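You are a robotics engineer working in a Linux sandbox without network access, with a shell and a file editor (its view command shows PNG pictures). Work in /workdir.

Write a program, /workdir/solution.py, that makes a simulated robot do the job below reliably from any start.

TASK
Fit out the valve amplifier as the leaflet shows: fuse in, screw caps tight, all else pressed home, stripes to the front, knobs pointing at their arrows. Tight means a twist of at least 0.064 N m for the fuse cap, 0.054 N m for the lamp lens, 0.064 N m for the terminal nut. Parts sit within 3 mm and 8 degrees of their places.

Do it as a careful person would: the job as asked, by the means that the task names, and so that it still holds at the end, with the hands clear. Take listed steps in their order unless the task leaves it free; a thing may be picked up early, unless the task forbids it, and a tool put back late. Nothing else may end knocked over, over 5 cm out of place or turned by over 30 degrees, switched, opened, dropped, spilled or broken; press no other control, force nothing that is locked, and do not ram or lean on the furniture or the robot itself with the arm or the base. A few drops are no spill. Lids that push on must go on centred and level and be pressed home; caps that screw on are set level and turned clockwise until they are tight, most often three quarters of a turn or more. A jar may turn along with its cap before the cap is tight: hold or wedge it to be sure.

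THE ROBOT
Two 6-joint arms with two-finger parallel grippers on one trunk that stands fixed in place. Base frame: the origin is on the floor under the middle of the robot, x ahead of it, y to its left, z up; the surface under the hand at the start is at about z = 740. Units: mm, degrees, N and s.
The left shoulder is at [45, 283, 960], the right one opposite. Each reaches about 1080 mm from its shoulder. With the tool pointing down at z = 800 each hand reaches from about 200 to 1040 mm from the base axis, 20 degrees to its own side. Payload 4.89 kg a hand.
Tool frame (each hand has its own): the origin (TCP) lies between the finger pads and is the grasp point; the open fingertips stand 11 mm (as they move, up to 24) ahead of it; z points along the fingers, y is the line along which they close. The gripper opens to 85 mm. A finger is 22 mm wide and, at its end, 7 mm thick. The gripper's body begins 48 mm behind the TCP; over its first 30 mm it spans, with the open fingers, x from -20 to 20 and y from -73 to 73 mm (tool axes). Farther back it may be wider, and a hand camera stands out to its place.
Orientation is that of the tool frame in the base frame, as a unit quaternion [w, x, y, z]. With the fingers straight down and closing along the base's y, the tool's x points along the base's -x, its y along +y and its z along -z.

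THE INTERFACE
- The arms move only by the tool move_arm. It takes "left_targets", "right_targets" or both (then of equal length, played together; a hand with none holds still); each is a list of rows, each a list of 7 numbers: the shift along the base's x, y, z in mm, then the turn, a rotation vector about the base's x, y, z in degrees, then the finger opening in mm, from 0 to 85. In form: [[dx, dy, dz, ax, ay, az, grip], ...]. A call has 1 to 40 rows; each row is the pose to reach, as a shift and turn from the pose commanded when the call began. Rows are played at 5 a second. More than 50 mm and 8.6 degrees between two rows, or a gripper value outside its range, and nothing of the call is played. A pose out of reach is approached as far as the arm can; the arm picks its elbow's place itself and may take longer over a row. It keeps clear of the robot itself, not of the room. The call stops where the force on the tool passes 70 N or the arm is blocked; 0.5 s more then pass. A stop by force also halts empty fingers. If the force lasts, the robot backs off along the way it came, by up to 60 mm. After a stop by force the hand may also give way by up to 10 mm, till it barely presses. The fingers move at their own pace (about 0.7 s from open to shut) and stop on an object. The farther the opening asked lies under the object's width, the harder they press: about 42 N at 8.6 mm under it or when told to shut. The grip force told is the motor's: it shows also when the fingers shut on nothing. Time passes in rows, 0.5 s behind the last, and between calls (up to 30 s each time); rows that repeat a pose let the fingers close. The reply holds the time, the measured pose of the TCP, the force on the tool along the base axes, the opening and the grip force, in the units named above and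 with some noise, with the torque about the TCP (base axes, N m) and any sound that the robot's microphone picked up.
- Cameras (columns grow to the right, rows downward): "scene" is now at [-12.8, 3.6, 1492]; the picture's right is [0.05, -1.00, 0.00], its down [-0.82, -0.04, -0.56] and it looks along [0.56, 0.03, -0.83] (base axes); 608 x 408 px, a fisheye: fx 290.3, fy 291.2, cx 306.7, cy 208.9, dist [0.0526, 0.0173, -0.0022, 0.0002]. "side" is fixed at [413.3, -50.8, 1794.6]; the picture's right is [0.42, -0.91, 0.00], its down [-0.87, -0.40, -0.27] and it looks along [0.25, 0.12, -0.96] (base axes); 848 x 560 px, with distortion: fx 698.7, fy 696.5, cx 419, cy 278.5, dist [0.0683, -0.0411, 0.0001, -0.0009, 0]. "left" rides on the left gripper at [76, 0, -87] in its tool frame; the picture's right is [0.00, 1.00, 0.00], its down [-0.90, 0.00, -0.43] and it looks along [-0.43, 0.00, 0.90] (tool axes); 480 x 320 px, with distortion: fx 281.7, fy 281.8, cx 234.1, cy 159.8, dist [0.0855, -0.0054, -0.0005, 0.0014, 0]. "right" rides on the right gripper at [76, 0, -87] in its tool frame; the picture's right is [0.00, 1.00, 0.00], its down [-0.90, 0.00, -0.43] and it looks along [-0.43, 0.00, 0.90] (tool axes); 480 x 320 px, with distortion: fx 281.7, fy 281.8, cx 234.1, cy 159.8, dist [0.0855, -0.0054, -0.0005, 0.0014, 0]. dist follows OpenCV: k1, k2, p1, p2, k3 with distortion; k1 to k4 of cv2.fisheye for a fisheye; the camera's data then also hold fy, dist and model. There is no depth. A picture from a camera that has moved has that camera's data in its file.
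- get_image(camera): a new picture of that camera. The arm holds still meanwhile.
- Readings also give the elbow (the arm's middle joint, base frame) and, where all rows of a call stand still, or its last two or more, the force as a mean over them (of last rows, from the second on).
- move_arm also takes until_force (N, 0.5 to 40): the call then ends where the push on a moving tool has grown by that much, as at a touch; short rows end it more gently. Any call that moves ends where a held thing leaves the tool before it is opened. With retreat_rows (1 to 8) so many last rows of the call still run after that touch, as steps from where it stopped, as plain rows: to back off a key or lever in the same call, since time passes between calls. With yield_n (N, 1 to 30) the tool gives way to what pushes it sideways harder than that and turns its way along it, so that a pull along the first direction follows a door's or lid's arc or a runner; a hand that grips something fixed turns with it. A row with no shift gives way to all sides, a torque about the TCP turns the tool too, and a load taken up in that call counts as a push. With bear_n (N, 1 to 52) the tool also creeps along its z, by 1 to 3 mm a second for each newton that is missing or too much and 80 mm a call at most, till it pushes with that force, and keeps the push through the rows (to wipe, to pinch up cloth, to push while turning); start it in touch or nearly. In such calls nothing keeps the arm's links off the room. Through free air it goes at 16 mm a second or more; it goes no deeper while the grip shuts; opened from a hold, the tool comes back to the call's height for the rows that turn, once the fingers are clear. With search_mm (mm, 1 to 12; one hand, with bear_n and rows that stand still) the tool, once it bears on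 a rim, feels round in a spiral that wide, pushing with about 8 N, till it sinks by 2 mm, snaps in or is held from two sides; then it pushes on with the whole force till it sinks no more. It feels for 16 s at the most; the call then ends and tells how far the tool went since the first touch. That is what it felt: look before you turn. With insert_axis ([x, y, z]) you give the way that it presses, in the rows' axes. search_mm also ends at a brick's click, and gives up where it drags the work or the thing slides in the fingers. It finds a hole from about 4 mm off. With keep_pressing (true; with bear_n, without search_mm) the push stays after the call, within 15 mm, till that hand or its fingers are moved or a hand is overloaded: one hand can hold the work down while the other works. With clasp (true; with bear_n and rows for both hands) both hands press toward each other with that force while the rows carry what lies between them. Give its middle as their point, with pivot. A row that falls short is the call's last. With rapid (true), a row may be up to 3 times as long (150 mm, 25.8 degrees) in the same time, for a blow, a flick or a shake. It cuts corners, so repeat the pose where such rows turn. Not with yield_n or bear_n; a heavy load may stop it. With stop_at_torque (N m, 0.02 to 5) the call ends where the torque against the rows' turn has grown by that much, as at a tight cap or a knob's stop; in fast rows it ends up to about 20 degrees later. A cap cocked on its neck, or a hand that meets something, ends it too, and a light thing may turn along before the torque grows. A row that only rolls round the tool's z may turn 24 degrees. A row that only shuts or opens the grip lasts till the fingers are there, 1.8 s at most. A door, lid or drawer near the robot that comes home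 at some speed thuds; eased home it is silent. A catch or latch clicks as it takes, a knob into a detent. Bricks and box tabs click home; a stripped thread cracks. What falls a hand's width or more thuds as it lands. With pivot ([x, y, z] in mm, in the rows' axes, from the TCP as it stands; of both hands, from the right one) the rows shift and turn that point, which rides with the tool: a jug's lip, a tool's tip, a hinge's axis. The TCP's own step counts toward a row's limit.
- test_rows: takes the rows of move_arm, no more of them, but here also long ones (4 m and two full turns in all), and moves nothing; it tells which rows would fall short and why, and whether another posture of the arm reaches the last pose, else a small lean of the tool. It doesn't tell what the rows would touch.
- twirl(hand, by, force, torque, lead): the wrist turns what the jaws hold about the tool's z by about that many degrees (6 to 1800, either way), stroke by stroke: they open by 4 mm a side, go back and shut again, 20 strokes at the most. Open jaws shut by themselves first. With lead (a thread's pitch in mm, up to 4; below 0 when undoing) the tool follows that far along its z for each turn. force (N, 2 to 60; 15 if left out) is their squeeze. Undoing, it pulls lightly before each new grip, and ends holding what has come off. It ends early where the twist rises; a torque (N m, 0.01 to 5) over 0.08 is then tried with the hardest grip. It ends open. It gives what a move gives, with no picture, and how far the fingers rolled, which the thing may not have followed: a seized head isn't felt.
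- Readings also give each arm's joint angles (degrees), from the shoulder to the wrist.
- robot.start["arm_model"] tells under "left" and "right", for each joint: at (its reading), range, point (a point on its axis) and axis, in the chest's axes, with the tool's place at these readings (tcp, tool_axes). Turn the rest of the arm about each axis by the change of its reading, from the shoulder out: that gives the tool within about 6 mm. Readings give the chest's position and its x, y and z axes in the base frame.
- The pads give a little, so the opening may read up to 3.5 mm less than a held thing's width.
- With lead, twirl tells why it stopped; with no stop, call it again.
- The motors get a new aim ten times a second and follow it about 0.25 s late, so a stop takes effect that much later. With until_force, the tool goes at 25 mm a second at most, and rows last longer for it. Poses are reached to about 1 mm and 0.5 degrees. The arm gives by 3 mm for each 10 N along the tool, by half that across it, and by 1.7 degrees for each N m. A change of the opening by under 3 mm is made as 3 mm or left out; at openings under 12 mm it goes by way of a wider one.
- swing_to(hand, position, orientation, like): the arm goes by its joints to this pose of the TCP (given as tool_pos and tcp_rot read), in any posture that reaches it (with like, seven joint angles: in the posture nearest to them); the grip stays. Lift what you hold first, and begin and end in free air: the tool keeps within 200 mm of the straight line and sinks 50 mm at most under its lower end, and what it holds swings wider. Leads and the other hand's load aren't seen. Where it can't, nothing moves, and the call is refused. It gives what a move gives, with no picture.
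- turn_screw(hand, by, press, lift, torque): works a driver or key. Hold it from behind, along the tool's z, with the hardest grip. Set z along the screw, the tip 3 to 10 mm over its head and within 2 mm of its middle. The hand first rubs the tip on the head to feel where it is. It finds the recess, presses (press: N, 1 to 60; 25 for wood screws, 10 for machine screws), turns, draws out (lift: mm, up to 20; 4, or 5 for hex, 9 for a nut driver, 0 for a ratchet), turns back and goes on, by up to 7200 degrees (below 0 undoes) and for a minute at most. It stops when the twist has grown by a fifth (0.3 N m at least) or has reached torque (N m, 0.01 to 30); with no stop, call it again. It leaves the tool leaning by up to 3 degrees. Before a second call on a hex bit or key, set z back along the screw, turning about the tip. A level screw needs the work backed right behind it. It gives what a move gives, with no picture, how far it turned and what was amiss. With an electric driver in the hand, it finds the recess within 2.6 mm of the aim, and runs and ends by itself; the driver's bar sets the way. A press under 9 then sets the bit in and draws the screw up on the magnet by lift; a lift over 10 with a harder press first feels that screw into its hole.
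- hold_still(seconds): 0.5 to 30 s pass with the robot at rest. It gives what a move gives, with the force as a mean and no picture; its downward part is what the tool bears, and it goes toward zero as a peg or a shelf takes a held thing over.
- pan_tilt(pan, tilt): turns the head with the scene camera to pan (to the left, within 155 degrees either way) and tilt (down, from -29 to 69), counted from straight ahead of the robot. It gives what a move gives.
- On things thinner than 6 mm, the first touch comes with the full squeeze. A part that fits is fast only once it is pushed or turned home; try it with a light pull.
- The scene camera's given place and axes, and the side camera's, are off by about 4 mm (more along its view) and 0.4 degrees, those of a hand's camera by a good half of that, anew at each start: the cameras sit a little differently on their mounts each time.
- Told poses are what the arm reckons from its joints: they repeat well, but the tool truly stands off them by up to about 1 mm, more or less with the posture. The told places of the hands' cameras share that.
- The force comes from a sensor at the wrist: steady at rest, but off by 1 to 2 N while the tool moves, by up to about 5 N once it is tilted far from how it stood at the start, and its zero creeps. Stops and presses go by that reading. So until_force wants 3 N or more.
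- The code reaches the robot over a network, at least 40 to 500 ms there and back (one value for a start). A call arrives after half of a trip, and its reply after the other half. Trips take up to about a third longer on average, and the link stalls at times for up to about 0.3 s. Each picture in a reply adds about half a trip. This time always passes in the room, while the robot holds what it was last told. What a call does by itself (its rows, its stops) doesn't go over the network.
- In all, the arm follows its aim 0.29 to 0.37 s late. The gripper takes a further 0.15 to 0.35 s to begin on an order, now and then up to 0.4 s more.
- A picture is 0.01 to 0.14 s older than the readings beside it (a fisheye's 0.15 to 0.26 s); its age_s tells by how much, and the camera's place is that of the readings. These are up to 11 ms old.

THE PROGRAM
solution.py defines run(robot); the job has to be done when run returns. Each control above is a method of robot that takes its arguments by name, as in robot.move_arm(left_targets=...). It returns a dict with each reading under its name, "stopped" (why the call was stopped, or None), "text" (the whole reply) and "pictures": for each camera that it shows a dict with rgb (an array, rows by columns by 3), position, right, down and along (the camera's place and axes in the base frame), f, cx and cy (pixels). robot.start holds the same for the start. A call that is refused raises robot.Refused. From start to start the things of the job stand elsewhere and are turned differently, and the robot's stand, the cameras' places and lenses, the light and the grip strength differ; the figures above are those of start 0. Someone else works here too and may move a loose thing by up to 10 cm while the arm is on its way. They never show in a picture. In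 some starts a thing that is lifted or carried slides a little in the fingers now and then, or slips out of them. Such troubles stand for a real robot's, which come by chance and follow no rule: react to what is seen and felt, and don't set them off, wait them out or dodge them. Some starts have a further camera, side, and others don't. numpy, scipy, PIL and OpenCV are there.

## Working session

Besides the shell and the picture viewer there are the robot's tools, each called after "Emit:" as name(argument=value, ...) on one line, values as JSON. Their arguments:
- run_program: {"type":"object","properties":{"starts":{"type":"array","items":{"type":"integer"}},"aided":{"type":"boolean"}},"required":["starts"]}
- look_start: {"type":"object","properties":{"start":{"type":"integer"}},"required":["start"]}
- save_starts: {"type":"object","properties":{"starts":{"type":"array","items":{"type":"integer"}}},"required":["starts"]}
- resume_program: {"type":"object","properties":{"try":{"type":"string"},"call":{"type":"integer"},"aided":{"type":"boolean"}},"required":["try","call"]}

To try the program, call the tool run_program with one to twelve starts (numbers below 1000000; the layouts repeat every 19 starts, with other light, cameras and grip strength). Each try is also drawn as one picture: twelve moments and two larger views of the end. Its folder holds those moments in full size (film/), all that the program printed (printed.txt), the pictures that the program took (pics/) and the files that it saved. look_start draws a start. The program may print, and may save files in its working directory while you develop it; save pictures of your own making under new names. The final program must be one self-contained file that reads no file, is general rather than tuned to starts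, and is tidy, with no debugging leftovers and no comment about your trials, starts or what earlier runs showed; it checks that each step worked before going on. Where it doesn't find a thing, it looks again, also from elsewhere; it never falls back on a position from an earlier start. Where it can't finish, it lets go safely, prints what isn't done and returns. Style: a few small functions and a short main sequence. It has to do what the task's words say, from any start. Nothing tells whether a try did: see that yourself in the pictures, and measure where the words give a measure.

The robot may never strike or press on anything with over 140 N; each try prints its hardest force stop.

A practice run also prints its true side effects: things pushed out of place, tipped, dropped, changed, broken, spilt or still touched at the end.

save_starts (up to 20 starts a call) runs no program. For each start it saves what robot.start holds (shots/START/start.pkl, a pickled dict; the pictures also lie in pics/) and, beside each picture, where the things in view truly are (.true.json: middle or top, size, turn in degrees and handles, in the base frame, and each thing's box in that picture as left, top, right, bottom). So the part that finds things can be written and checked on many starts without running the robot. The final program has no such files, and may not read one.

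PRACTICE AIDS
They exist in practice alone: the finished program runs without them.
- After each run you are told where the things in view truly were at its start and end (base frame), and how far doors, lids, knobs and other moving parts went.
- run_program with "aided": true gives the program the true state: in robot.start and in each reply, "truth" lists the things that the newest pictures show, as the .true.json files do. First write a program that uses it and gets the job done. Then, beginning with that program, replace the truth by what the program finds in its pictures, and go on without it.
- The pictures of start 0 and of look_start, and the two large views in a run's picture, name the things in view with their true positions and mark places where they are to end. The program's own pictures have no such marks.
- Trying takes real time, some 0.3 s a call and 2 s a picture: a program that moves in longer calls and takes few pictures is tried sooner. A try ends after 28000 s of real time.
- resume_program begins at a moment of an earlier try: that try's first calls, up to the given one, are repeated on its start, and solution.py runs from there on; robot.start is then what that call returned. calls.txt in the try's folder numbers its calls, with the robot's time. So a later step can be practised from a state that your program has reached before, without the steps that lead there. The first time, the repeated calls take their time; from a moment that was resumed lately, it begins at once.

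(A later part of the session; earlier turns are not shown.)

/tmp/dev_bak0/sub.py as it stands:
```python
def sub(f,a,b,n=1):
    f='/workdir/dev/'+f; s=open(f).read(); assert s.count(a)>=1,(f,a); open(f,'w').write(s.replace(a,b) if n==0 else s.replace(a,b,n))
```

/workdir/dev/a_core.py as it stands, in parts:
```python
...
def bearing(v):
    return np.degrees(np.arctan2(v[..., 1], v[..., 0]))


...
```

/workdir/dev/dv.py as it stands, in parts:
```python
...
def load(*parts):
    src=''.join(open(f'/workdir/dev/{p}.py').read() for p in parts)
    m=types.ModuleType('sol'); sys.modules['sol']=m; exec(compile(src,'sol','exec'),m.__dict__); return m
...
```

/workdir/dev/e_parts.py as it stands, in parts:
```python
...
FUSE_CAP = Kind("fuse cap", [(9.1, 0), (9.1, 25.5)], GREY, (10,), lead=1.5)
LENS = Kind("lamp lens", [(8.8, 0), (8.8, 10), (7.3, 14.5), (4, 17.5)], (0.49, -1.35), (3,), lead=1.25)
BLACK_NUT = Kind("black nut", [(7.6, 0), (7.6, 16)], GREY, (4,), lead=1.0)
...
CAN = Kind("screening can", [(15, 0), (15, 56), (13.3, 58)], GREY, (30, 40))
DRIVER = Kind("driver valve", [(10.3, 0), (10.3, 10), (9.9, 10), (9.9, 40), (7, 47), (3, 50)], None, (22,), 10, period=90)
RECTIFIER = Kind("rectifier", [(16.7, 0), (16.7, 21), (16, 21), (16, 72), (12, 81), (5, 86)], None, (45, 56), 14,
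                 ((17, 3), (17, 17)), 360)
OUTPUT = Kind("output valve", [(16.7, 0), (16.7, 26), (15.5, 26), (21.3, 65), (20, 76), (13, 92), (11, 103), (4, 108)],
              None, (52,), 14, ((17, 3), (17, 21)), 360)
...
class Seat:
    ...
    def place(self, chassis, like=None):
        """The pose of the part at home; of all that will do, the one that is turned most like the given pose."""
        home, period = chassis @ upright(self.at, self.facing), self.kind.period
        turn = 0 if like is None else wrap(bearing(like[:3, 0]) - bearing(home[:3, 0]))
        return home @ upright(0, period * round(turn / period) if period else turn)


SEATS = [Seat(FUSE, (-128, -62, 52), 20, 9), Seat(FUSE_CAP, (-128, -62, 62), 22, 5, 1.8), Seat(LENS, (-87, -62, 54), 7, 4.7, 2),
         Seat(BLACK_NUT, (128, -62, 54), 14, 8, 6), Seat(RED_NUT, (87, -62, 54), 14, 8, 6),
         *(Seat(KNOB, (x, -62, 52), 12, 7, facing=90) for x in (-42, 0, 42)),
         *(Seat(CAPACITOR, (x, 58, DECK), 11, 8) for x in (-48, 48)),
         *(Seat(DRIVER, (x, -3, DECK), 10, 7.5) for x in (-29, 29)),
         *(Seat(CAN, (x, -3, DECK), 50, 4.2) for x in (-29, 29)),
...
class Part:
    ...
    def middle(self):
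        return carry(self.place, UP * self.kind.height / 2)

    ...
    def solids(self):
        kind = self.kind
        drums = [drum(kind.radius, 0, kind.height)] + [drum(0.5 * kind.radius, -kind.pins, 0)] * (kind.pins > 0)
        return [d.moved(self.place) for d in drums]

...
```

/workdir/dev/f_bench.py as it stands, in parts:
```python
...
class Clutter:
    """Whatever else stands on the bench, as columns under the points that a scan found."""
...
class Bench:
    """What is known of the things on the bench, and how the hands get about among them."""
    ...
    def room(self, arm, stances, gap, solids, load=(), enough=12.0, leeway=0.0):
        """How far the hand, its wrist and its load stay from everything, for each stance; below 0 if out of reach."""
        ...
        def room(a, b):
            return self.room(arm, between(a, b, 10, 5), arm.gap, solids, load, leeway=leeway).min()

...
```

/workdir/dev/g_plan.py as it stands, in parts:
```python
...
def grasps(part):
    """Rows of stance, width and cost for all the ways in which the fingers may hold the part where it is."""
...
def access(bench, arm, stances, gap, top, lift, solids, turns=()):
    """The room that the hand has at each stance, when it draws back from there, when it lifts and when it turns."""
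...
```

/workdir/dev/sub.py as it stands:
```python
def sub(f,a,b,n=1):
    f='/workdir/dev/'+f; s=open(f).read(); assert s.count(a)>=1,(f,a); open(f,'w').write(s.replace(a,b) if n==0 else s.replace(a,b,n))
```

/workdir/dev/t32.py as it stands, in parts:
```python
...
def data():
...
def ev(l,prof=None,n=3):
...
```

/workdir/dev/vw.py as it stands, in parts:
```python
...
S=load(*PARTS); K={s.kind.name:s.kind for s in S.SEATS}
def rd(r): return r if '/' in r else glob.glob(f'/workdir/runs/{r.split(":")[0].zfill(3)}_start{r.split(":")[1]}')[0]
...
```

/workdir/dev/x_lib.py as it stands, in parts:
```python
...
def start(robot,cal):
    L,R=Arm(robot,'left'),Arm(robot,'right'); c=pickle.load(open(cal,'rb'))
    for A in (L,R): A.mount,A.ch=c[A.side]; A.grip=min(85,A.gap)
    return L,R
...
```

```bash
cd /workdir/dev; cat > /tmp/e2.py <<'EOF'
from sub import sub
sub('e_parts.py','[(10.3, 0), (10.3, 10), (9.9, 10), (9.9, 40), (7, 47), (3, 50)]','[(10, 0), (10, 40), (7, 47), (3, 50)]')
sub('e_parts.py','''[(16.7, 0), (16.7, 21), (16, 21), (16, 72), (12, 81), (5, 86)], None, (45, 56), 14,
                 ((17, 3), (17, 17)), 360)''','''[(16.5, 0), (16, 72), (12, 81), (5, 86)], None, (45, 56), 14, ((17, 3), (17, 17)), 360)''')
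sub('e_parts.py','(16.7, 26), (15.5, 26), (21.3, 65)','(16.7, 26), (21.3, 65)')
sub('e_parts.py','[(8.8, 0), (8.8, 10), (7.3, 14.5), (4, 17.5)]','[(8.8, 0), (8.8, 9), (7.3, 13.5), (4, 16.5), (1, 17.5)]')
EOF
PYTHONPATH=. python /tmp/e2.py; cat > st.py <<'EOF'
from vw import *
def state(r,i=0):
    fs=sorted(glob.glob(rd(r)+'/state*.pkl'),key=lambda f:int(f.split('state')[-1][:-4])); f=fs[i] if i<40 else rd(r)+f'/state{i}.pkl'
    st=pickle.load(open(f,'rb')); s=int(rd(r).split('start')[-1])
    rob=types.SimpleNamespace(start=pickle.load(open(f'/workdir/shots/{s%19}/start.pkl','rb'))); b=S.Bench(rob)
    b.chassis,b.rack,b.cloud,b.area=st['chassis'],st['rack'],st['cloud'],S.Delaunay(st['area']); b.clutter=S.Clutter(b.cloud)
    b.loose=[S.Part(K[k],p,kd) for k,p,kd in st['loose']]; b.fitted=[S.SEATS[i] for i in st['fitted']]; return b
EOF
cat > t33.py <<'EOF'
from st import *
import t32
D=t32.data(); print('lens',t32.ev(D['lamp lens']))
for i in (0,-1):
    b=state('25:40',i); p=[p for p in b.loose if p.kind is S.CAN and p.middle[0]>790][0]; print(p.middle,S.bearing(p.place[:3,2]))
    rows=S.grasps(p); rows=rows[rows[:,5]<40]; sol=b.solids(p); real=b.clutter
    for arm in b.arms[1:]:
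        b.clutter=real; rc=S.access(b,arm,rows[:,:5],37,p.top,14,[]); rc=b.room(arm,rows[:,:5],37,[])
        b.clutter=S.Clutter(np.zeros((0,3))); rs=b.room(arm,rows[:,:5],37,sol)
        for j in np.argsort(-np.minimum(rc+5,rs))[:4]: print(' ',arm.side,rows[j],rc[j].round(1),rs[j].round(1))
c=b.cloud; c=c[(abs(c[:,1]+190)<40)]
for z in (755,770,800,830,870): m=abs(c[:,2]-z)<4; print(z,np.percentile(c[m,0],[0,2,50,98]))
EOF
python t33.py; rm -f ../pics/a.png;  python vw.py 25:40 580 587 over=0 size=700 sc=2 cols=2
```

```text
lens n7 bad 0 mean [0.02 0.25] sd [0.59 0.49] q 0.39 0.46
[ 810.14 -188.02  755.  ] 52.8026058945298
  right [ 818.91 -176.47  771.44  232.8     0.     30.      1.6 ] 0.0 -0.7
  right [ 818.91 -176.47  771.44   52.8     0.     30.      1.6 ] 0.0 -0.7
  right [ 810.14 -188.02  771.44   52.8     0.     30.      0.4 ] 8.6 -1.2
  right [ 810.14 -188.02  771.44  232.8     0.     30.      0.4 ] 8.6 -1.2
[ 810.1 -187.9  755. ] 52.68243347599141
  right [ 814.31 -182.37  769.9    52.68  -25.     30.      0.4 ] -3.6 -1.5
  right [ 816.89 -178.98  770.88   52.68  -15.     30.      0.56] -6.5 -0.1
  right [ 818.53 -176.84  769.9    52.68  -25.     30.      0.56] -6.5 1.8
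  right [ 821.47 -172.98  770.88   52.68  -15.     30.      1.6 ] -6.5 3.0
755 [850.57 852.59 855.61 861.44]
770 [848.7  851.02 861.89 870.29]
800 [870.71 873.32 878.06 888.48]
830 [885.3  885.34 891.32 901.68]
870 [908.02 908.09 919.47 931.59]
```

View /workdir/pics/a.png

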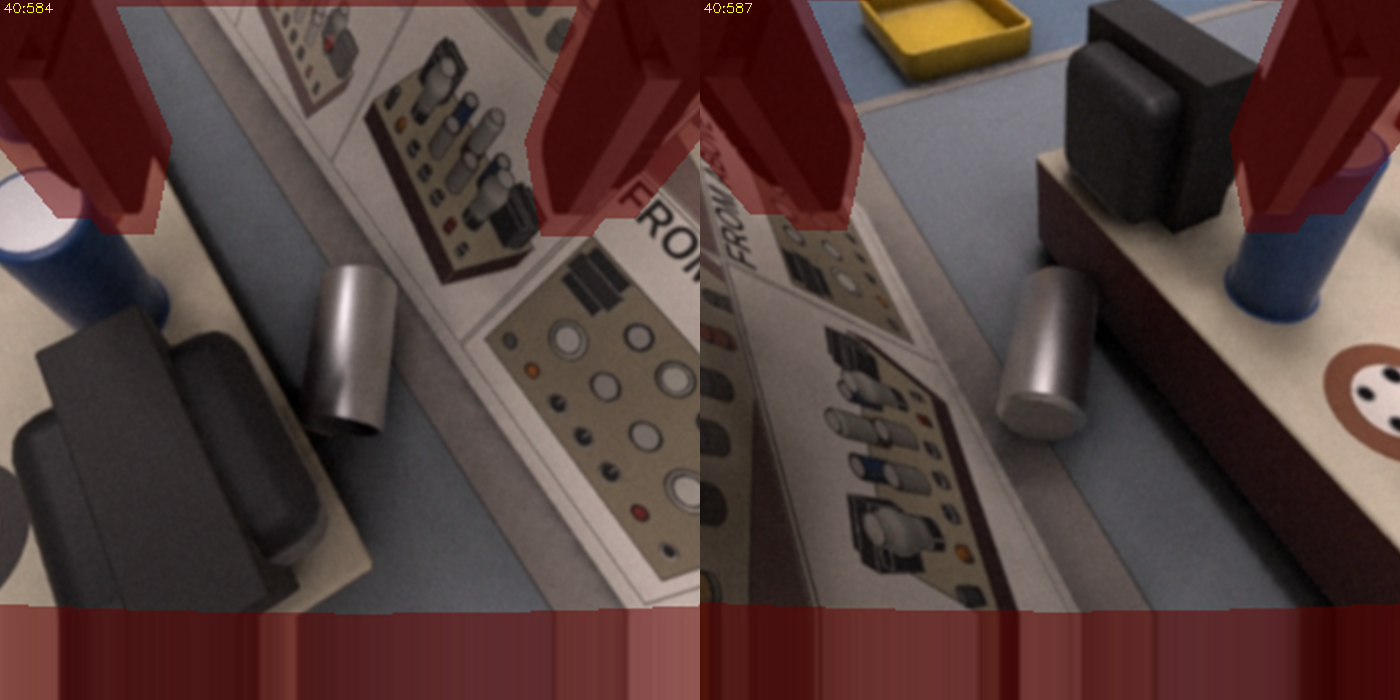

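```bash
cd /workdir/runs; grep -h "heard" 025_*/log.txt | awk '{$1="";$2=""; print}' | sort | uniq -c; grep -h "twirl" 025_start4[16]/log.txt | cut -c1-200 | head -24; grep -v "merit\|end_shade" 025_start46/log.txt | awk '/= 8 capa/{f=1} /= 10 dr/{f=0} f' | grep -E "pick_up|roll|set_down|sink|search" | cut -c1-170; grep -rh -A3 "twist" 01[0-4]_*/printed.txt | head -8 | cut -c1-600
```

```text
     72   heard snap
 203    363    twirl 915.0 7 the twist at the wrist rose to the torque asked for [578.3, 223.3, 836.6] -93.8
 204    376    twirl 1.0 2 the twist at the wrist rose to the torque asked for [578.4, 223.4, 836.6] -101.2
 225    465    twirl 728.0 7 the twist at the wrist rose to the torque asked for [578.0, 182.3, 820.7] -14.5
 226    477    twirl 1.0 2 the twist at the wrist rose to the torque asked for [577.9, 182.5, 820.7] -20.7
 247    573    twirl 1130.0 7  [578.4, -33.0, 827.4] -155.5
 248    634    twirl 900.0 6  [578.3, -32.9, 824.8] -155.8
 249    659    twirl 111.0 3 the twist at the wrist rose to the torque asked for [578.2, -32.8, 825.1] -46.5
 250    671    twirl 1.0 2 the twist at the wrist rose to the torque asked for [578.2, -32.8, 825.3] -52.1
 271    768    twirl 1150.0 7  [577.8, 8.3, 826.5] -148.4
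 272    829    twirl 900.0 6  [577.8, 8.0, 824.3] -147.7
 273    853    twirl 81.0 3 the twist at the wrist rose to the torque asked for [578.3, 7.9, 824.2] -77.2
 274    865    twirl 1.0 2 the twist at the wrist rose to the torque asked for [578.3, 8.0, 824.3] -79.3
 170    349    twirl 705.0 7 the twist at the wrist rose to the torque asked for [742.7, 103.6, 836.9] -21.1
 171    362    twirl 1.0 2 the twist at the wrist rose to the torque asked for [742.7, 103.6, 837.2] -22.8
 194    462    twirl 716.0 7 the twist at the wrist rose to the torque asked for [703.9, 89.5, 822.3] -14.6
 195    475    twirl 1.0 2 the twist at the wrist rose to the torque asked for [704.0, 89.5, 822.3] -18.6
 216    577    twirl 1070.0 7  [503.0, 12.7, 827.0] -149.8
 217    641    twirl 900.0 6  [503.4, 12.8, 826.2] -149.6
 218    666    twirl 126.0 3 the twist at the wrist rose to the torque asked for [503.4, 12.8, 826.2] -91.1
 219    680    twirl 0.0 2 the twist at the wrist rose to the torque asked for [503.4, 12.7, 826.4] -95.9
 242    786    twirl 1160.0 7  [541.8, 27.4, 827.0] -152.3
 243    850    twirl 900.0 6  [541.7, 27.6, 826.1] -151.8
 244    876    twirl 107.0 3 the twist at the wrist rose to the torque asked for [541.5, 27.8, 826.4] -40.9
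 245    889    twirl 0.0 2 the twist at the wrist rose to the torque asked for [541.5, 27.8, 826.4] -45.4
 347   1098   roll_out capacitor [549.9 165.2 753.4] L-10 q0.64 | err [ 0.9  0.2 -0.6] yaw -100 tilt 90
 350   1110    sink -> 0.6 F3 [556.2 171.2 791.3  79.3   0.2] [-0.3, -0.5, 0.6]
 361   1132   pick_up right [563.5 150.8 769.5 -10.9 -15. ] w27 o34 c18.2 to [ 658.1 -173.1  753.4]
 369   1152   set_down [ 660.8 -210.9  769.2  -85.9  -15. ]
 373   1163    sink -> 5.7 F4 [ 660.7 -210.6  768.9  -86.2  -15. ] [-0.1, -0.4, 1.1]
 383   1181   pick_up right [ 660.9 -213.4  767.   -86.2  -45. ] w27 o41 c11.6 to [615.1 284.  760. ]
 391   1200   set_down [601.5 283.1 801.    3.8  45. ]
 396   1214    sink -> 1.2 F5 [601.7 283.4 802.2   3.7  45.2] [0.3, -0.5, 2.2]
 406   1231   pick_up left [617.5 285.3 810.  202.1   8. ] w27 o41 c15.1 to [710.3 -37.1 790.4]
 424   1273    sink -> 5.2 F9 [706.9 -35.5 845.6 -24.3   8.2] [-1.4, 0.4, 1.4]
 425   1276    sink -> -0.1 F18 [706.8 -35.2 840.3 -24.3   8. ] [-0.2, -0.8, -7.3]
 433   1295     sink -> 0.6 F25 [706.8 -41.4 869.7  45.3  -7.3] [-1.4, 1.0, 1.7]
 444   1314   pick_up left [624.1 170.2 764.  270.    0. ] w65 o79 c12.1 to [ 679.1 -180.9  753.4]
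 453   1333   set_down [ 663.1 -195.4  764.1  -45.     0. ]
 457   1344    sink -> 6.5 F4 [ 663.4 -195.4  764.6  -45.2    0. ] [-1.0, 0.1, 1.4]
 467   1365   pick_up left [ 653.3 -206.8  768.3   44.6   35. ] w27 o41 c11.9 to [615.1 283.9 760. ]
 474   1379   set_down [611.4 298.2 796.5 104.6 -55. ]
 480   1393    sink -> -1.5 F5 [611.3 298.8 795.  104.7 -54.9] [-2.2, 0.9, 4.4]
 489   1409   pick_up left [614.9 284.5 808.7 302.8   0. ] w27 o41 c7.3 to [620.6 -71.  790.4]
 502   1435    sink -> 5.0 F9 [ 620.4  -71.3  843.4 -114.5    0.2] [-0.7, 0.4, -0.1]
 503   1439    sink -> -0.2 F18 [ 620.6  -71.4  838.2 -114.4   -0.1] [-0.7, 1.1, 1.2]
 508   1450     sink -> 0.3 F25 [ 620.3  -71.5  868.4 -119.9    0.1] [-1.2, 0.4, 1.2]
```

```bash
cd /workdir/dev; wc -l *.py | tail -50; cat a_core.py b_solid.py
```

```text
     8 pk2png.py
     7 st.py
     2 sub.py
    15 t1.py
    11 t10.py
    10 t11.py
    15 t12.py
    13 t13.py
     4 t14.py
     6 t15.py
    13 t16.py
     9 t17.py
    15 t18.py
    14 t19.py
    33 t2.py
    10 t20.py
     6 t21.py
    44 t22.py
    12 t23.py
    16 t24.py
    14 t25.py
     5 t26.py
    11 t27.py
    24 t28.py
    17 t29.py
    17 t3.py
     8 t30.py
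    11 t31.py
    32 t32.py
    12 t33.py
    13 t4.py
     6 t5.py
     9 t6.py
     9 t7.py
    23 t8.py
    15 t9.py
    30 vw.py
    17 x_a.py
    20 x_b.py
    21 x_c.py
    23 x_d.py
    10 x_e.py
    32 x_f.py
    32 x_g.py
    32 x_h.py
    10 x_i.py
    74 x_lib.py
    23 x_reach.py
   111 z_dev.py
  2928 total
"""Fit out the valve amplifier, part by part, in the order of its leaflet.

Lengths are in mm, angles in degrees. A pose is a 4 x 4 matrix in the base frame.
A stance is [x, y, z, heading, lean] of a tool: the heading is the way its camera
faces, and the lean swings the fingers from straight down toward the heading.
"""
from collections import Counter
from contextlib import suppress
from dataclasses import dataclass, replace
from functools import cache
from itertools import product

import cv2
import numpy as np
from scipy.ndimage import distance_transform_edt, gaussian_filter, maximum_filter
from scipy.optimize import least_squares
from scipy.signal import fftconvolve
from scipy.spatial import Delaunay, cKDTree
from scipy.spatial.transform import Rotation

TABLE = 740.0
UP = np.array([0.0, 0.0, 1.0])


class Trouble(Exception):
    """A step went amiss and has to be looked at anew."""


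# ---------------------------------------------------------------- geometry

def unit(v):
    return v / (np.linalg.norm(v, axis=-1, keepdims=True) + 1e-12)


def wrap(angle, period=360.0):
    return (angle + period / 2) % period - period / 2


def bearing(v):
    return np.degrees(np.arctan2(v[..., 1], v[..., 0]))


def spoke(angle):
    a = np.radians(angle)
    return np.stack([np.cos(a), np.sin(a), 0 * a], -1)


def pose(place=(0, 0, 0), turn=(0, 0, 0)):
    """The pose with this origin and this rotation vector."""
    m = np.eye(4)
    m[:3, :3] = Rotation.from_rotvec(np.array(turn, float), degrees=True).as_matrix()
    m[:3, 3] = place
    return m


def upright(place, yaw=0.0):
    return pose(place, (0, 0, yaw))


def inverse(m):
    return np.linalg.inv(m)


def carry(m, points):
    return np.asarray(points, float) @ np.swapaxes(m[..., :3, :3], -1, -2) + (
        m[..., None, :3, 3] if m.ndim > 2 else m[:3, 3])


def turn_between(a, b):
    """The rotation vector that takes the axes of pose a to those of pose b."""
    return Rotation.from_matrix(b[..., :3, :3] @ a[:3, :3].T).as_rotvec(degrees=True)


def tool_pose(stance):
    stance = np.asarray(stance, float)
    ahead, lean = spoke(stance[..., 3]), np.radians(stance[..., 4:])
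    m = np.zeros(stance.shape[:-1] + (4, 4))
    m[..., :3, 0] = -ahead * np.cos(lean) - UP * np.sin(lean)
    m[..., :3, 1] = spoke(stance[..., 3] + 90)
    m[..., :3, 2] = ahead * np.sin(lean) - UP * np.cos(lean)
    m[..., :3, 3] = stance[..., :3]
    m[..., 3, 3] = 1
    return m


def stance_of(tool):
    lean = np.degrees(np.arctan2(-tool[2, 0], -tool[2, 2]))
    return np.array([*tool[:3, 3], wrap(bearing(tool[:3, 1]) - 90), lean])


def between(start, end, step, turn):
    """Evenly spaced stances that follow start and finish with end."""
    way = np.asarray(end, float) - start
    count = max(1, int(np.ceil(max(np.linalg.norm(way[:3]) / step, np.linalg.norm(way[3:]) / turn))))
    return start + np.arange(1, count + 1)[:, None] / count * way


# ---------------------------------------------------------------- solids and outlines

@dataclass
class Solid:
    """A box, or a cylinder round its z, given by its middle's pose and half its sizes."""
    at: np.ndarray
    half: np.ndarray
    round: bool = False

    def moved(self, by):
        return Solid(by @ self.at, self.half, self.round)

    def distance(self, points):
        q = np.abs((points - self.at[:3, 3]) @ self.at[:3, :3])
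        if self.round:
            q = np.stack([np.hypot(q[..., 0], q[..., 1]), q[..., 2]], -1) - self.half[1:]
        else:
            q = q - self.half
        return np.linalg.norm(np.maximum(q, 0), axis=-1) + np.minimum(q.max(-1), 0)

    def corners(self, margin=0.0):
        if self.round:
            local = np.vstack([spoke(np.arange(0, 360, 20)) + UP * z for z in (-1, 1)])
        else:
            local = np.array(list(product((-1, 0, 1), repeat=3)))
        return carry(self.at, local * (self.half + margin))

    def balls(self):
        """Spheres that about fill the solid, as rows of centre and radius."""
        radius = min(self.half.min(), 14)
        inner = np.array(list(product(*(np.linspace(radius - h, h - radius, int(np.ceil((h - radius) / (0.8 * radius))) + 1)
                                        for h in self.half))))
        if self.round:
            inner[:, :2] *= np.minimum(1, (self.half[0] - radius) / np.hypot(inner[:, :1] + 1e-9, inner[:, 1:2]))
        return np.c_[carry(self.at, inner), np.full(len(inner), radius)]


def box(low, high):
    return Solid(pose(np.add(low, high) / 2), np.abs(np.subtract(high, low)) / 2)


def drum(radius, bottom, top, x=0.0, y=0.0):
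    return Solid(pose((x, y, (bottom + top) / 2)), np.array([radius, radius, (top - bottom) / 2]), True)


def clearance(solids, points, radii=0.0, enough=40.0):
    """How far each sphere stays from the nearest solid, counted up to enough."""
    room = np.full(points.shape[:-1], float(enough))
    flat = points.reshape(-1, 3)
    bounds = box(flat.min(0), flat.max(0))
    for solid in solids:
        if bounds.distance(solid.at[:3, 3]) < np.linalg.norm(solid.half) + np.max(radii) + enough:
            room = np.minimum(room, solid.distance(points) - radii)
    return room


def arc(centre, radius, angles, shade=0):
    """Outline rows: point, direction, and whether the right side is brighter (1) or darker (-1)."""
    angles = np.asarray(angles, float)
    return np.c_[centre + radius * spoke(angles), spoke(angles + 90), np.full(len(angles), shade)]


def line(start, end, count, shade=0):
    way = np.subtract(end, start)
    share = (np.arange(count)[:, None] + 0.5) / count
    return np.c_[start + share * way, np.tile([*unit(way), shade], (count, 1))]


def polygon(corners, spacing, shade=0):
    ends = zip(corners, np.roll(corners, -1, 0))
    return np.vstack([line(a, b, int(np.linalg.norm(b - a) / spacing) + 1, shade) for a, b in ends])


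def rectangle(x, y, z):
    return np.array([(x, -y, z), (x, y, z), (-x, y, z), (-x, -y, z)], float)


def lathe_outline(profile, eye):
    """The rims and flanks that show from eye of a round thing, given as (radius, height) from below."""
    corners = np.array([(0, profile[0][1]), *profile, (0, profile[-1][1])], float)
    normals = unit(np.diff(corners, axis=0)[:, ::-1] * [1, -1])
    angles, toward, away = np.arange(5.0, 360, 10), bearing(eye), max(np.hypot(*eye[:2]), 1e-6)
    offsets = normals[:, 1] * eye[2] - (normals * corners[:-1]).sum(1)
    faces = normals[:, :1] * away * np.cos(np.radians(angles - toward)) + offsets[:, None] > 0
    rows = []
    for i, (radius, height) in enumerate(profile):
        sharp = normals[i] @ normals[i + 1] < 0.6
        rows.append(arc(UP * height, radius, angles[faces[i] | faces[i + 1] if sharp else faces[i] ^ faces[i + 1]]))
    for low, high, normal, offset in zip(corners[1:], corners[2:], normals[1:], offsets[1:]):
        count = int(min((high[1] - low[1]) * np.hypot(*unit(eye)[:2]) / 1.6, 18))
        if count and abs(offset) < normal[0] * away:
            for side in np.array([-1, 1]) * np.degrees(np.arccos(-offset / normal[0] / away)):
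                rows.append(line(*(r * spoke(toward + side) + UP * z for r, z in (low, high)), count))
    return np.vstack(rows)


# ---------------------------------------------------------------- seeing

MOUNT = pose((75.6, 0, -86.8), (0, -25.43, 0)) @ pose(turn=(0, 0, 90))
SHIFTS, TURNS = np.eye(6)[:3], np.eye(6)[3:]
SLIDING = np.array([SHIFTS[0], SHIFTS[1], TURNS[2]])


def fingertip(gap):
    """How far the fingertips stand ahead of the TCP."""
    return np.sqrt(57.5 ** 2 - (gap / 2 - 5.7) ** 2) - 33.3


def finger_solids(gap):
    tip = fingertip(gap)
    pieces = [(11, 0, 7.5, 0, 15), (11, 0, 14, 6, 42), (14, 0, 33, 40, 60), (19, -gap / 2, 66 - 0.4 * gap, 58, 85)]
    return [box((-x, side * (gap / 2 + inner), tip - back), (x, side * (gap / 2 + outer), tip - front))
            for side in (-1, 1) for x, inner, outer, front, back in pieces]


class View:
    """A hand camera's picture, freed of lens distortion, and where it was taken from."""

    def __init__(self, picture, arm):
        self.arm, self.gap = arm, arm.gap
        axes = np.array([picture["right"], picture["down"], picture["along"]]).T
        self.tool = pose(arm.tool[:3, 3], Rotation.from_matrix(axes @ MOUNT[:3, :3].T).as_rotvec(degrees=True))
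        self.lens = np.array([[picture["f"], 0, picture["cx"]], [0, picture["fy"], picture["cy"]], [0, 0, 1]])
        height, width = picture["rgb"].shape[:2]
        u, v = cv2.initUndistortRectifyMap(self.lens, np.array(picture["dist"], float), None, self.lens,
                                           (width, height), cv2.CV_32FC1)
        rgb = picture["rgb"].astype(np.float32)
        self.rgb = cv2.GaussianBlur(cv2.remap(rgb, u, v, cv2.INTER_CUBIC, borderMode=cv2.BORDER_REPLICATE), (0, 0), 0.5)
        self.grain = 1.0 + 2 * np.median(np.linalg.norm(np.diff(self.rgb, axis=1), axis=-1))
        self.frame = (u > 2) & (u < width - 3) & (v > 2) & (v < height - 3)
        self.frame &= ~self.cover([s.moved(self.tool) for s in finger_solids(self.gap)], 1.5)

    @property
    def camera(self):
        return self.tool @ self.arm.mount

    @property
    def eye(self):
        return self.camera[:3, 3]

    def project(self, points, mount=None):
        camera = self.camera if mount is None else self.tool @ mount
        local = (points - camera[:3, 3]) @ camera[:3, :3]
        return local[..., :2] / np.maximum(local[..., 2:], 3) * self.lens.diagonal()[:2] + self.lens[:2, 2]

    def sample(self, uv):
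        """Colours at pixel places, which come as rows by columns by 2."""
        return cv2.remap(self.rgb, uv.astype(np.float32), None, cv2.INTER_CUBIC, borderMode=cv2.BORDER_REPLICATE)

    def cover(self, solids, margin=0.0):
        """The pixels that these solids fill."""
        mask = np.zeros(self.rgb.shape[:2], np.uint8)
        for solid in solids:
            hull = cv2.convexHull(self.project(solid.corners(margin)).round().astype(np.int32))
            cv2.fillConvexPoly(mask, hull, 1)
        return mask > 0

    def shows(self, points, hidden=None):
        u, v = np.moveaxis(self.project(points).round().astype(int), -1, 0)
        height, width = self.frame.shape
        clear = self.frame if hidden is None else self.frame & ~hidden
        return (u >= 0) & (u < width) & (v >= 0) & (v < height) & clear[v % height, u % width]

    def in_front(self, solids, point):
        """The pixels filled by those solids that may hide something at point."""
        ray = point + np.linspace(0, 1, 40)[:, None] ** 2 * (self.eye - point)
        return self.cover([s for s in solids if np.argmin(s.distance(ray)) > 0], 1.5)


class Trace:
    """How much of an edge a view shows beside each point of an outline."""
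    STEP = 0.5

    def __init__(self, view, rows, place, reach, hidden):
        points = carry(place, rows[:, :3])
        shown = view.shows(points, hidden)
        self.view, self.local, self.points = view, rows[shown, :3], points[shown]
        if not len(self.points):
            return
        self.uv = view.project(self.points)
        along = unit(view.project(self.points + 0.1 * rows[shown, 3:6] @ place[:3, :3].T) - self.uv)
        self.normal = along[:, ::-1] * [-1, 1]
        count = int(reach * view.lens[0, 0] / np.linalg.norm(view.eye - self.points.mean(0)) / self.STEP) + 4
        self.offsets = np.arange(-count, count + 1) * self.STEP
        across = np.arange(-count - 1, count + 2)[None, :, None] * self.STEP * self.normal[:, None]
        colour = sum(view.sample((self.uv + side * along)[:, None] + across) for side in (-1, 0, 1)) / 3
        change = colour[:, 2:] - colour[:, :-2]
        shade = rows[shown, 6:]
        self.change = np.linalg.norm(change, axis=-1) * (shade * change.sum(-1) >= 0)
        self.strength = self.change / (self.change + 2 * view.grain)

    def nearest(self, within):
        """Offset and strength of the best edge within so many pixels of each point."""
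        left, mid, right = self.change[:, :-2], self.change[:, 1:-1], self.change[:, 2:]
        offset = self.offsets[1:-1] + self.STEP * (left - right) / np.minimum(2 * (left - 2 * mid + right), -1e-6)
        strength = self.strength[:, 1:-1] * (mid >= left) * (mid > right)
        merit = strength * np.exp(-0.5 * (offset / within) ** 2)
        best = np.arange(len(mid)), merit.argmax(1)
        return np.where(merit[best] > 0.02, offset[best], 0), np.where(merit[best] > 0.02, strength[best], 0)

    def rates(self, place, moves):
        """Pixels by which each point crosses its edge for one unit of each move of the thing."""
        moved = [carry(nudged(place, 0.1 * move), self.local) for move in moves]
        return np.stack([((self.view.project(m) - self.uv) * self.normal).sum(1) * 10 for m in moved], 1)


def nudged(place, twist):
    """The pose after a shift and a turn about its own origin, both in base axes."""
    m = pose(turn=twist[3:]) @ place
    m[:3, 3] = place[:3, 3] + twist[:3]
    return m


def trace(views, outline, place, reach, hidden):
    traces = [Trace(v, outline(carry(inverse(place), v.eye)), place, reach, h) for v, h in zip(views, hidden)]
    return [t for t in traces if len(t.points) >= 6]


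def fit(views, outline, place, moves, reach, solids=(), covers=()):
    """Slide an outline onto the edges in the views, by up to reach units of each move.

    Solids may hide it and covers do. Returns the pose, the mean edge strength along the
    outline (0 to 1) and the number of points seen.
    """
    sample = outline(np.array([0, 100.0, 200]))[:, :3]
    hidden = [v.in_front(solids, carry(place, sample.mean(0))) | v.cover(covers, 1) for v in views]
    lever = np.linalg.norm(sample, axis=1).max()
    unit_size = np.linalg.norm(moves[:, :3], axis=1) + np.radians(np.linalg.norm(moves[:, 3:], axis=1)) * lever
    tries = np.random.default_rng(0).uniform(-1, 1, (60 * 3 ** min(len(moves), 4), len(moves)))
    for span in [s for s in (reach, reach / 3) if s > 1] + [0, 0, 0]:
        traces = trace(views, outline, place, 1.3 * span * np.linalg.norm(unit_size), hidden)
        if not traces:
            return place, 0.0, 0
        step = search_step(traces, place, moves, tries * span) if span else polish_step(traces, place, moves)
        place = nudged(place, step @ moves)
    found = [t.nearest(1.0) for t in trace(views, outline, place, 0, hidden)] or [([], [])]
    offset, strength = np.concatenate(found, 1)
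    return place, np.sum(strength * np.exp(-(offset / 0.9) ** 2)) / max(len(offset), 1), len(offset)


def search_step(traces, place, moves, steps):
    total = -0.01 * sum(len(t.points) for t in traces) * (steps ** 2).sum(1) / (steps ** 2).max()
    for t in traces:
        index = (t.rates(place, moves) @ steps.T - t.offsets[0]) / t.STEP + 0.5
        ridge = t.strength - 0.7 * cv2.blur(t.strength, (13, 1))
        total += np.take_along_axis(ridge, index.astype(int).clip(0, len(t.offsets) - 1), 1).sum(0)
    return steps[total.argmax()]


def polish_step(traces, place, moves):
    rates = np.vstack([t.rates(place, moves) for t in traces])
    offset, strength = np.concatenate([t.nearest(1.2) for t in traces], 1)
    step = np.zeros(len(moves))
    for _ in range(4):
        weighted = rates.T * strength ** 2 / (1 + ((offset - rates @ step) / 0.5) ** 2)
        step = np.linalg.solve(weighted @ rates + 0.03 * np.eye(len(moves)), weighted @ offset)
    return step


def level_grid(low, high, z, pitch):
    x, y = np.meshgrid(np.arange(low[0], high[0], pitch), np.arange(low[1], high[1], pitch), indexing="ij")
    return np.stack([x, y, np.full_like(x, z)], -1)


def edge_field(views, grid, solids=()):
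    """The edges that the views show in a level grid, as complex numbers: their strength, and twice their angle."""
    total, weights = np.zeros(grid.shape[:2], np.complex64), np.full(grid.shape[:2], 0.02, np.float32)
    for view in views:
        shown = np.argwhere(view.shows(grid[::10, ::10])) * 10
        if not len(shown):
            continue
        window = tuple(slice(max(a - 10, 0), b + 10) for a, b in zip(shown.min(0), shown.max(0)))
        uv = view.project(grid[window]).astype(np.float32)
        colour = cv2.GaussianBlur(view.sample(uv), (0, 0), 0.7)
        x, y = cv2.Sobel(colour, -1, 0, 1) / 4, cv2.Sobel(colour, -1, 1, 0) / 4
        xx, xy, yy = (cv2.transform(a * b, np.ones((1, 3))) for a, b in ((x, x), (x, y), (y, y)))
        clear = cv2.erode((view.frame & ~view.cover(solids, 2)).astype(np.float32), np.ones((5, 5)))
        weight = cv2.remap(clear, uv, None, cv2.INTER_LINEAR) * unit(view.eye - grid[window])[..., 2] ** 4
        total[window] += weight * (xx - yy + 2j * xy) / (xx + yy + (1.5 * view.grain) ** 2)
        weights[window] += weight
    return gaussian_filter(total / weights, 0.6)


def sightings(edges, grid, rows, yaws, count, allowed=True):
    """The poses in the grid at which a flat outline best matches an edge field, with their scores."""
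    pitch = grid[1, 0, 0] - grid[0, 0, 0]
    size = int(np.linalg.norm(rows[:, :2], axis=1).max() / pitch) + 1
    scores = []
    for yaw in yaws:
        cells = size - np.round(carry(upright(0, yaw), rows[:, :3])[:, :2] / pitch).astype(int)
        kernel = np.zeros((2 * size + 1,) * 2, np.complex64)
        np.add.at(kernel, tuple(cells.T), -np.exp(-2j * np.radians(bearing(rows[:, 3:5]) + yaw)) / len(rows))
        scores.append(fftconvolve(edges, kernel, "same").real * allowed)
    best, which = np.max(scores, 0), np.argmax(scores, 0)
    peaks = np.argwhere((best == maximum_filter(best, size)) & (best > 0.05))
    peaks = sorted(map(tuple, peaks), key=lambda cell: -best[cell])[:count]
    return [(upright(grid[cell], yaws[which[cell]]), best[cell]) for cell in peaks]


def stereo_points(view, neighbours):
    """The points of textured surfaces on which two views from either side agree with this one."""
    def texture(v):
        colour = cv2.pyrDown(np.log(v.rgb.clip(0) + 30))
        return (colour - cv2.blur(colour, (5, 1))) * cv2.erode(v.frame.astype(np.uint8), np.ones((3, 11)))[::2, ::2, None]

    def mean(image):
        return cv2.blur(cv2.transform(image, np.ones((1, 3))), (5, 5))

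    half = np.diag([0.5, 0.5, 1.0])
    own, rays, depths = texture(view), inverse(half @ view.lens), 1 / np.linspace(1 / 800, 1 / 160, 130)
    energy, match = mean(own ** 2), np.ones((len(depths), *own.shape[:2]), np.float32)
    for other in neighbours:
        theirs, step = texture(other), inverse(other.camera) @ view.camera
        for layer, depth in zip(match, depths):
            plane = half @ other.lens @ (step[:3, :3] + np.outer(step[:3, 3], UP) / depth) @ rays
            seen = cv2.warpPerspective(theirs, plane, own.shape[1::-1], flags=cv2.WARP_INVERSE_MAP | cv2.INTER_LINEAR)
            np.minimum(layer, 2 * mean(own * seen) / (energy + mean(seen ** 2) + 1e-4), out=layer)
    best = match.argmax(0)
    rival = np.where(np.abs(np.arange(len(depths))[:, None, None] - best) > 5, match, -1).max(0)
    v, u = np.nonzero((match.max(0) > np.maximum(0.7, rival + 0.08)) & (np.abs(own).max(-1) > 0.015))
    return carry(view.camera, np.c_[u, v, np.ones(len(u))] @ rays.T * depths[best[v, u], None])


def scan(rows):
    """The points above the table that show in rows of views taken side by side, without strays."""
    points = np.vstack([stereo_points(b, (a, c)) for row in rows for a, b, c in zip(row, row[1:], row[2:])])
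    points = points[points[:, 2] > TABLE + 13]
    return points[cKDTree(points).query(points, [30])[0][:, 0] < 18]
```

```bash
cd /workdir/dev; cat c_things.py d_arm.py
```

```text
# ---------------------------------------------------------------- the chassis and the rack

PLATE_MOVES = SLIDING * [[1], [1], [0.4]]
BENCH = (300, -650), (1100, 650)
DECK = 50.0
SHELF = 20.0
CIRCLE = np.arange(7.5, 360, 15)
RINGS = [(-88, -3, 20), (88, -3, 20), (0, 58, 19), (-48, 58, 15), (48, 58, 15)]
DECK_RINGS = np.vstack([arc((x, y, DECK), r, CIRCLE, shade) for x, y, outer in RINGS
                        for r, shade in ((outer, 1), (11.7, -1))])
DECK_MARKS = np.vstack([DECK_RINGS, polygon(rectangle(149.5, 89.5, DECK), 12, -1)])
CHASSIS = [box((-150, -90, 0), (150, 90, DECK)), drum(9, DECK, 72, -128, -62), drum(9, DECK, 61, -87, -62),
           *(drum(4, DECK, 65, x, -62) for x in (-42, 0, 42)), *(drum(5, DECK, 68, x, -62) for x in (87, 128)),
           *(drum(13, DECK, 57, x, -3) for x in (-29, 29)),
           *(box((side * 82, 47, DECK), (side * 146, 74, 106)) for side in (-1, 1)),
           *(box((side * 89, 33, DECK), (side * 139, 88, 100)) for side in (-1, 1))]
RACK = box((-135, -62.5, 0), (135, 62.5, SHELF))
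RACK_HOLES = [(-35, 34, SHELF), (35, 34, SHELF)]
RACK_MARKS = np.vstack([polygon(rectangle(135, 62.5, SHELF), 6), *(arc(hole, 8, np.arange(0, 360, 8)) for hole in RACK_HOLES)])


def find_plate(views, marks, solids=()):
    """The pose of a thing on the table whose level top carries these marks, or None."""
    grid = level_grid(*BENCH, TABLE + marks[0, 2], 2.5)
    for place, score in sightings(edge_field(views, grid, solids), grid, marks, np.arange(0, 360, 2), 1):
        if score > 0.4:
            return fit(views, lambda eye: marks, nudged(place, -marks[0, 2] * SHIFTS[2]), PLATE_MOVES, 6, solids)[0]


def calibrate(views, chassis):
    """Find how the camera sits on its hand from views of the deck from all round; returns the chassis's pose."""
    arm, free = views[0].arm, np.vstack([SLIDING, SHIFTS[2]]) * [[1], [1], [0.3], [1]]
    for reach in (9, 2, 0):
        seen = [fit([view], lambda eye: DECK_MARKS, chassis, free, reach) for view in views]
        traces = [Trace(view, DECK_RINGS, place, 0, None) for view, (place, quality, _) in zip(views, seen) if quality > 0.4]
        edges = [(t, *t.nearest(1.2)) for t in traces if len(t.points) > 20]
        if len(edges) < 4:
            raise Trouble("the deck did not show well enough to set up a camera")

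        def guess(x, start=upright([*chassis[:2, 3], TABLE], bearing(chassis[:3, 0]))):
            return MOUNT @ pose(x[:3], x[3:6]), nudged(start, np.r_[x[6:9], 0, 0, x[9]])

        def misfit(x):
            mount, place = guess(x)
            off = np.concatenate([(((t.view.project(carry(place, t.local), mount) - t.uv) * t.normal).sum(1) - offset)
                                  * strength for t, offset, strength in edges])
            return np.r_[off / np.sqrt(1 + np.abs(off) / 0.3), x[:3] / 5, x[3:6] / 0.6, x[8] / 2]

        arm.mount, chassis = guess(least_squares(misfit, np.zeros(10)).x)
    return chassis


# ---------------------------------------------------------------- the arms

SPAN, ROLL = 812.0, 165.0
PARKED = (280, 640, 1080, 20, 0)
PALM = [box((-20, -40, -85), (20, 40, -48)), drum(38, -113, -85), box((62, -22, -118), (97, 22, -81)),
        box((-55, -17, -129), (-30, 17, -78))]
WRIST_BALLS = [(50, 0, -120, 22), (0, 0, -145, 42), (0, 0, -195, 45), (0, 0, -242, 60)]
TRUNK = [box((-200, -480, 0), (130, 480, 1050)), box((-200, -130, 0), (130, 130, 1600))]


@cache
def hand_balls(gap):
    return np.vstack([solid.balls() for solid in PALM + finger_solids(gap)] + [WRIST_BALLS])


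def raised(stance, by):
    return stance + np.multiply.outer(by, [0, 0, 1, 0, 0])


def backed(stance, by):
    """The stance drawn back along its own fingers."""
    way = tool_pose(stance)[..., :3, 2] * np.asarray(by)[..., None]
    return stance - np.concatenate([way, 0 * way[..., :2]], -1)


class Arm:
    """One arm: its readings, its reach and its plain moves."""

    def __init__(self, robot, side):
        self.robot, self.side = robot, side
        self.sign = 1 if side == "left" else -1
        self.shoulder = np.array(robot.start["chest position"]) + (60, 420 * self.sign, 0)
        self.mount, self.grip, self.snapped = MOUNT, 85.0, False
        self.load = self.hold = self.origin = None
        self.tried = np.zeros((0, 5))       # the stances with which it has reached for parts
        self.read(robot.start)

    def read(self, reply):
        w, x, y, z = reply[self.side + "_tcp_rot"]
        self.tool = pose(reply[self.side + "_tool_pos"], Rotation.from_quat([x, y, z, w]).as_rotvec(degrees=True))
        self.gap, self.force = reply[self.side + "_finger_gap"], np.array(reply[self.side + "_contact_force"])
        self.snapped |= "snap" in str(reply.get("heard"))
        return reply

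    def mirrored(self, stance):
        """This arm's match of a stance of the left arm."""
        return np.array(stance, float) * [1, self.sign, 1, self.sign, 1]

    def links(self, tool):
        """Where the wrist's joints lie for tool poses, how far the arm spans and how far the hand rolls."""
        z = tool[..., :3, 2]
        wrist = tool[..., :3, 3] - 242 * z
        out = wrist - self.shoulder
        aside = np.degrees(np.arcsin(np.minimum(134 / np.hypot(out[..., 0], out[..., 1]), 1)))
        plane = bearing(out) + self.sign * aside
        across = spoke(plane + 90)
        stem = unit(np.cross(z, across))
        joints = np.stack([wrist - 100 * stem + self.sign * share * across for share in (0, 67, 134)], -2)
        roll = np.degrees(np.arctan2((tool[..., :3, 1] * stem).sum(-1), -(tool[..., :3, 0] * stem).sum(-1)))
        return joints, np.linalg.norm(joints[..., -1, :] - self.shoulder, axis=-1), roll, plane

    def leeway(self, stance):
        """About how far the arm is from its joints' ends, from the other shoulder and from folding onto itself."""
        tool = tool_pose(stance)
        _, span, roll, plane = self.links(tool)
        fold = (tool[..., :3, 2] * spoke(plane + 90 * self.sign)).sum(-1)
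        return np.min([SPAN - span, span - 220, 2 * (ROLL - np.abs(roll)), 5 * (57 + plane * self.sign), 200 * (0.76 - fold)], 0)

    def strain(self, stance):
        """A cost that grows as the arm nears its limits."""
        _, span, roll, _ = self.links(tool_pose(stance))
        return (span - 770).clip(0) / 10 + (np.abs(roll) - 110).clip(0) / 15

    def within_reach(self, stance):
        """The stance, drawn toward the shoulder as far as needed."""
        nearer = stance + np.outer(np.arange(0, 300, 5), [*unit(self.shoulder[:2] - stance[:2]), 0, 0, 0])
        return nearer[(self.leeway(nearer) > 0).argmax()]

    def unwound(self, stance):
        """The same stance, with its heading counted the way that the wrist really turns."""
        *_, roll, plane = self.links(tool_pose(stance))
        return np.r_[stance[:3], plane - roll + wrap(stance[3] - plane + roll), stance[4]]

    @property
    def stance(self):
        return self.unwound(stance_of(self.tool))

    def stance_for(self, place):
        """The stance that puts the held part at this pose."""
        return stance_of(place @ inverse(self.hold))

    def play(self, stances, **options):
        """Play stances as the rows of one call; returns why it was stopped, if it was."""
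        tools = tool_pose(stances)
        shifts = np.round(tools[:, :3, 3] - self.tool[:3, 3])
        rows = np.c_[shifts, turn_between(self.tool, tools), np.full(len(tools), self.grip)]
        stopped = self.read(self.robot.move_arm(**{self.side + "_targets": rows.tolist()}, **options))["stopped"]
        if self.load:
            self.load.place = self.tool @ self.hold
            if self.gap < self.load.kind.radius:
                name, self.load = self.load.kind.name, None
                raise Trouble(f"the {name} left the fingers")
        return stopped

    def glide(self, goal, step=35.0):
        """Go straight through free air."""
        for allowed in (1.2, 4):
            path = between(self.stance, self.unwound(goal), step, 8)
            for first in range(0, len(path), 20):
                if stopped := self.play(path[first:first + 20]):
                    raise Trouble(f"the {self.side} arm was {stopped}")
            if np.linalg.norm(self.tool[:3, 3] - goal[:3]) < allowed:
                return
        raise Trouble(f"the {self.side} arm fell short")

    def feel(self, goal, force, step=2.0):
        """Creep straight to the goal; tells whether a touch ended the move before."""
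        path = between(self.stance, self.unwound(goal), step, 3)
        return any(self.play(path[first:first + 40], until_force=force) for first in range(0, len(path), 40))

    def sink(self, level, force, step=2.0):
        """Creep straight down to below the level, till a touch; returns how far above the level that was."""
        self.feel(raised(self.stance, level - self.stance[2] - 4 - force / 2), force, step)
        return self.stance[2] - level

    def search(self, spread):
        """Feel round in a spiral while bearing down; tells whether the held part found its way in."""
        return "sank" in (self.play([self.stance] * 2, bear_n=9, search_mm=spread, insert_axis=[0, 0, -1]) or "")

    def is_caught(self):
        """Whether a nudge to either side shows the held part to stand in something."""
        aside, pushes = np.round(2.3 * self.tool[:3, 1]), []
        for shift in (aside + UP, -2 * aside, aside - UP):
            self.play([self.stance + np.r_[shift, 0, 0]] * 3)
            pushes.append(self.force @ unit(aside))
        return pushes[1] - pushes[0] > 3

    def rise(self, by):
        self.play(between(self.stance, raised(self.stance, by), 15, 8))

    def set_grip(self, grip):
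        self.grip = float(np.clip(grip, 0, 85))
        self.play([self.stance] * 2)

    def look(self):
        return View(self.robot.get_image(camera=self.side)["pictures"][self.side], self)
```

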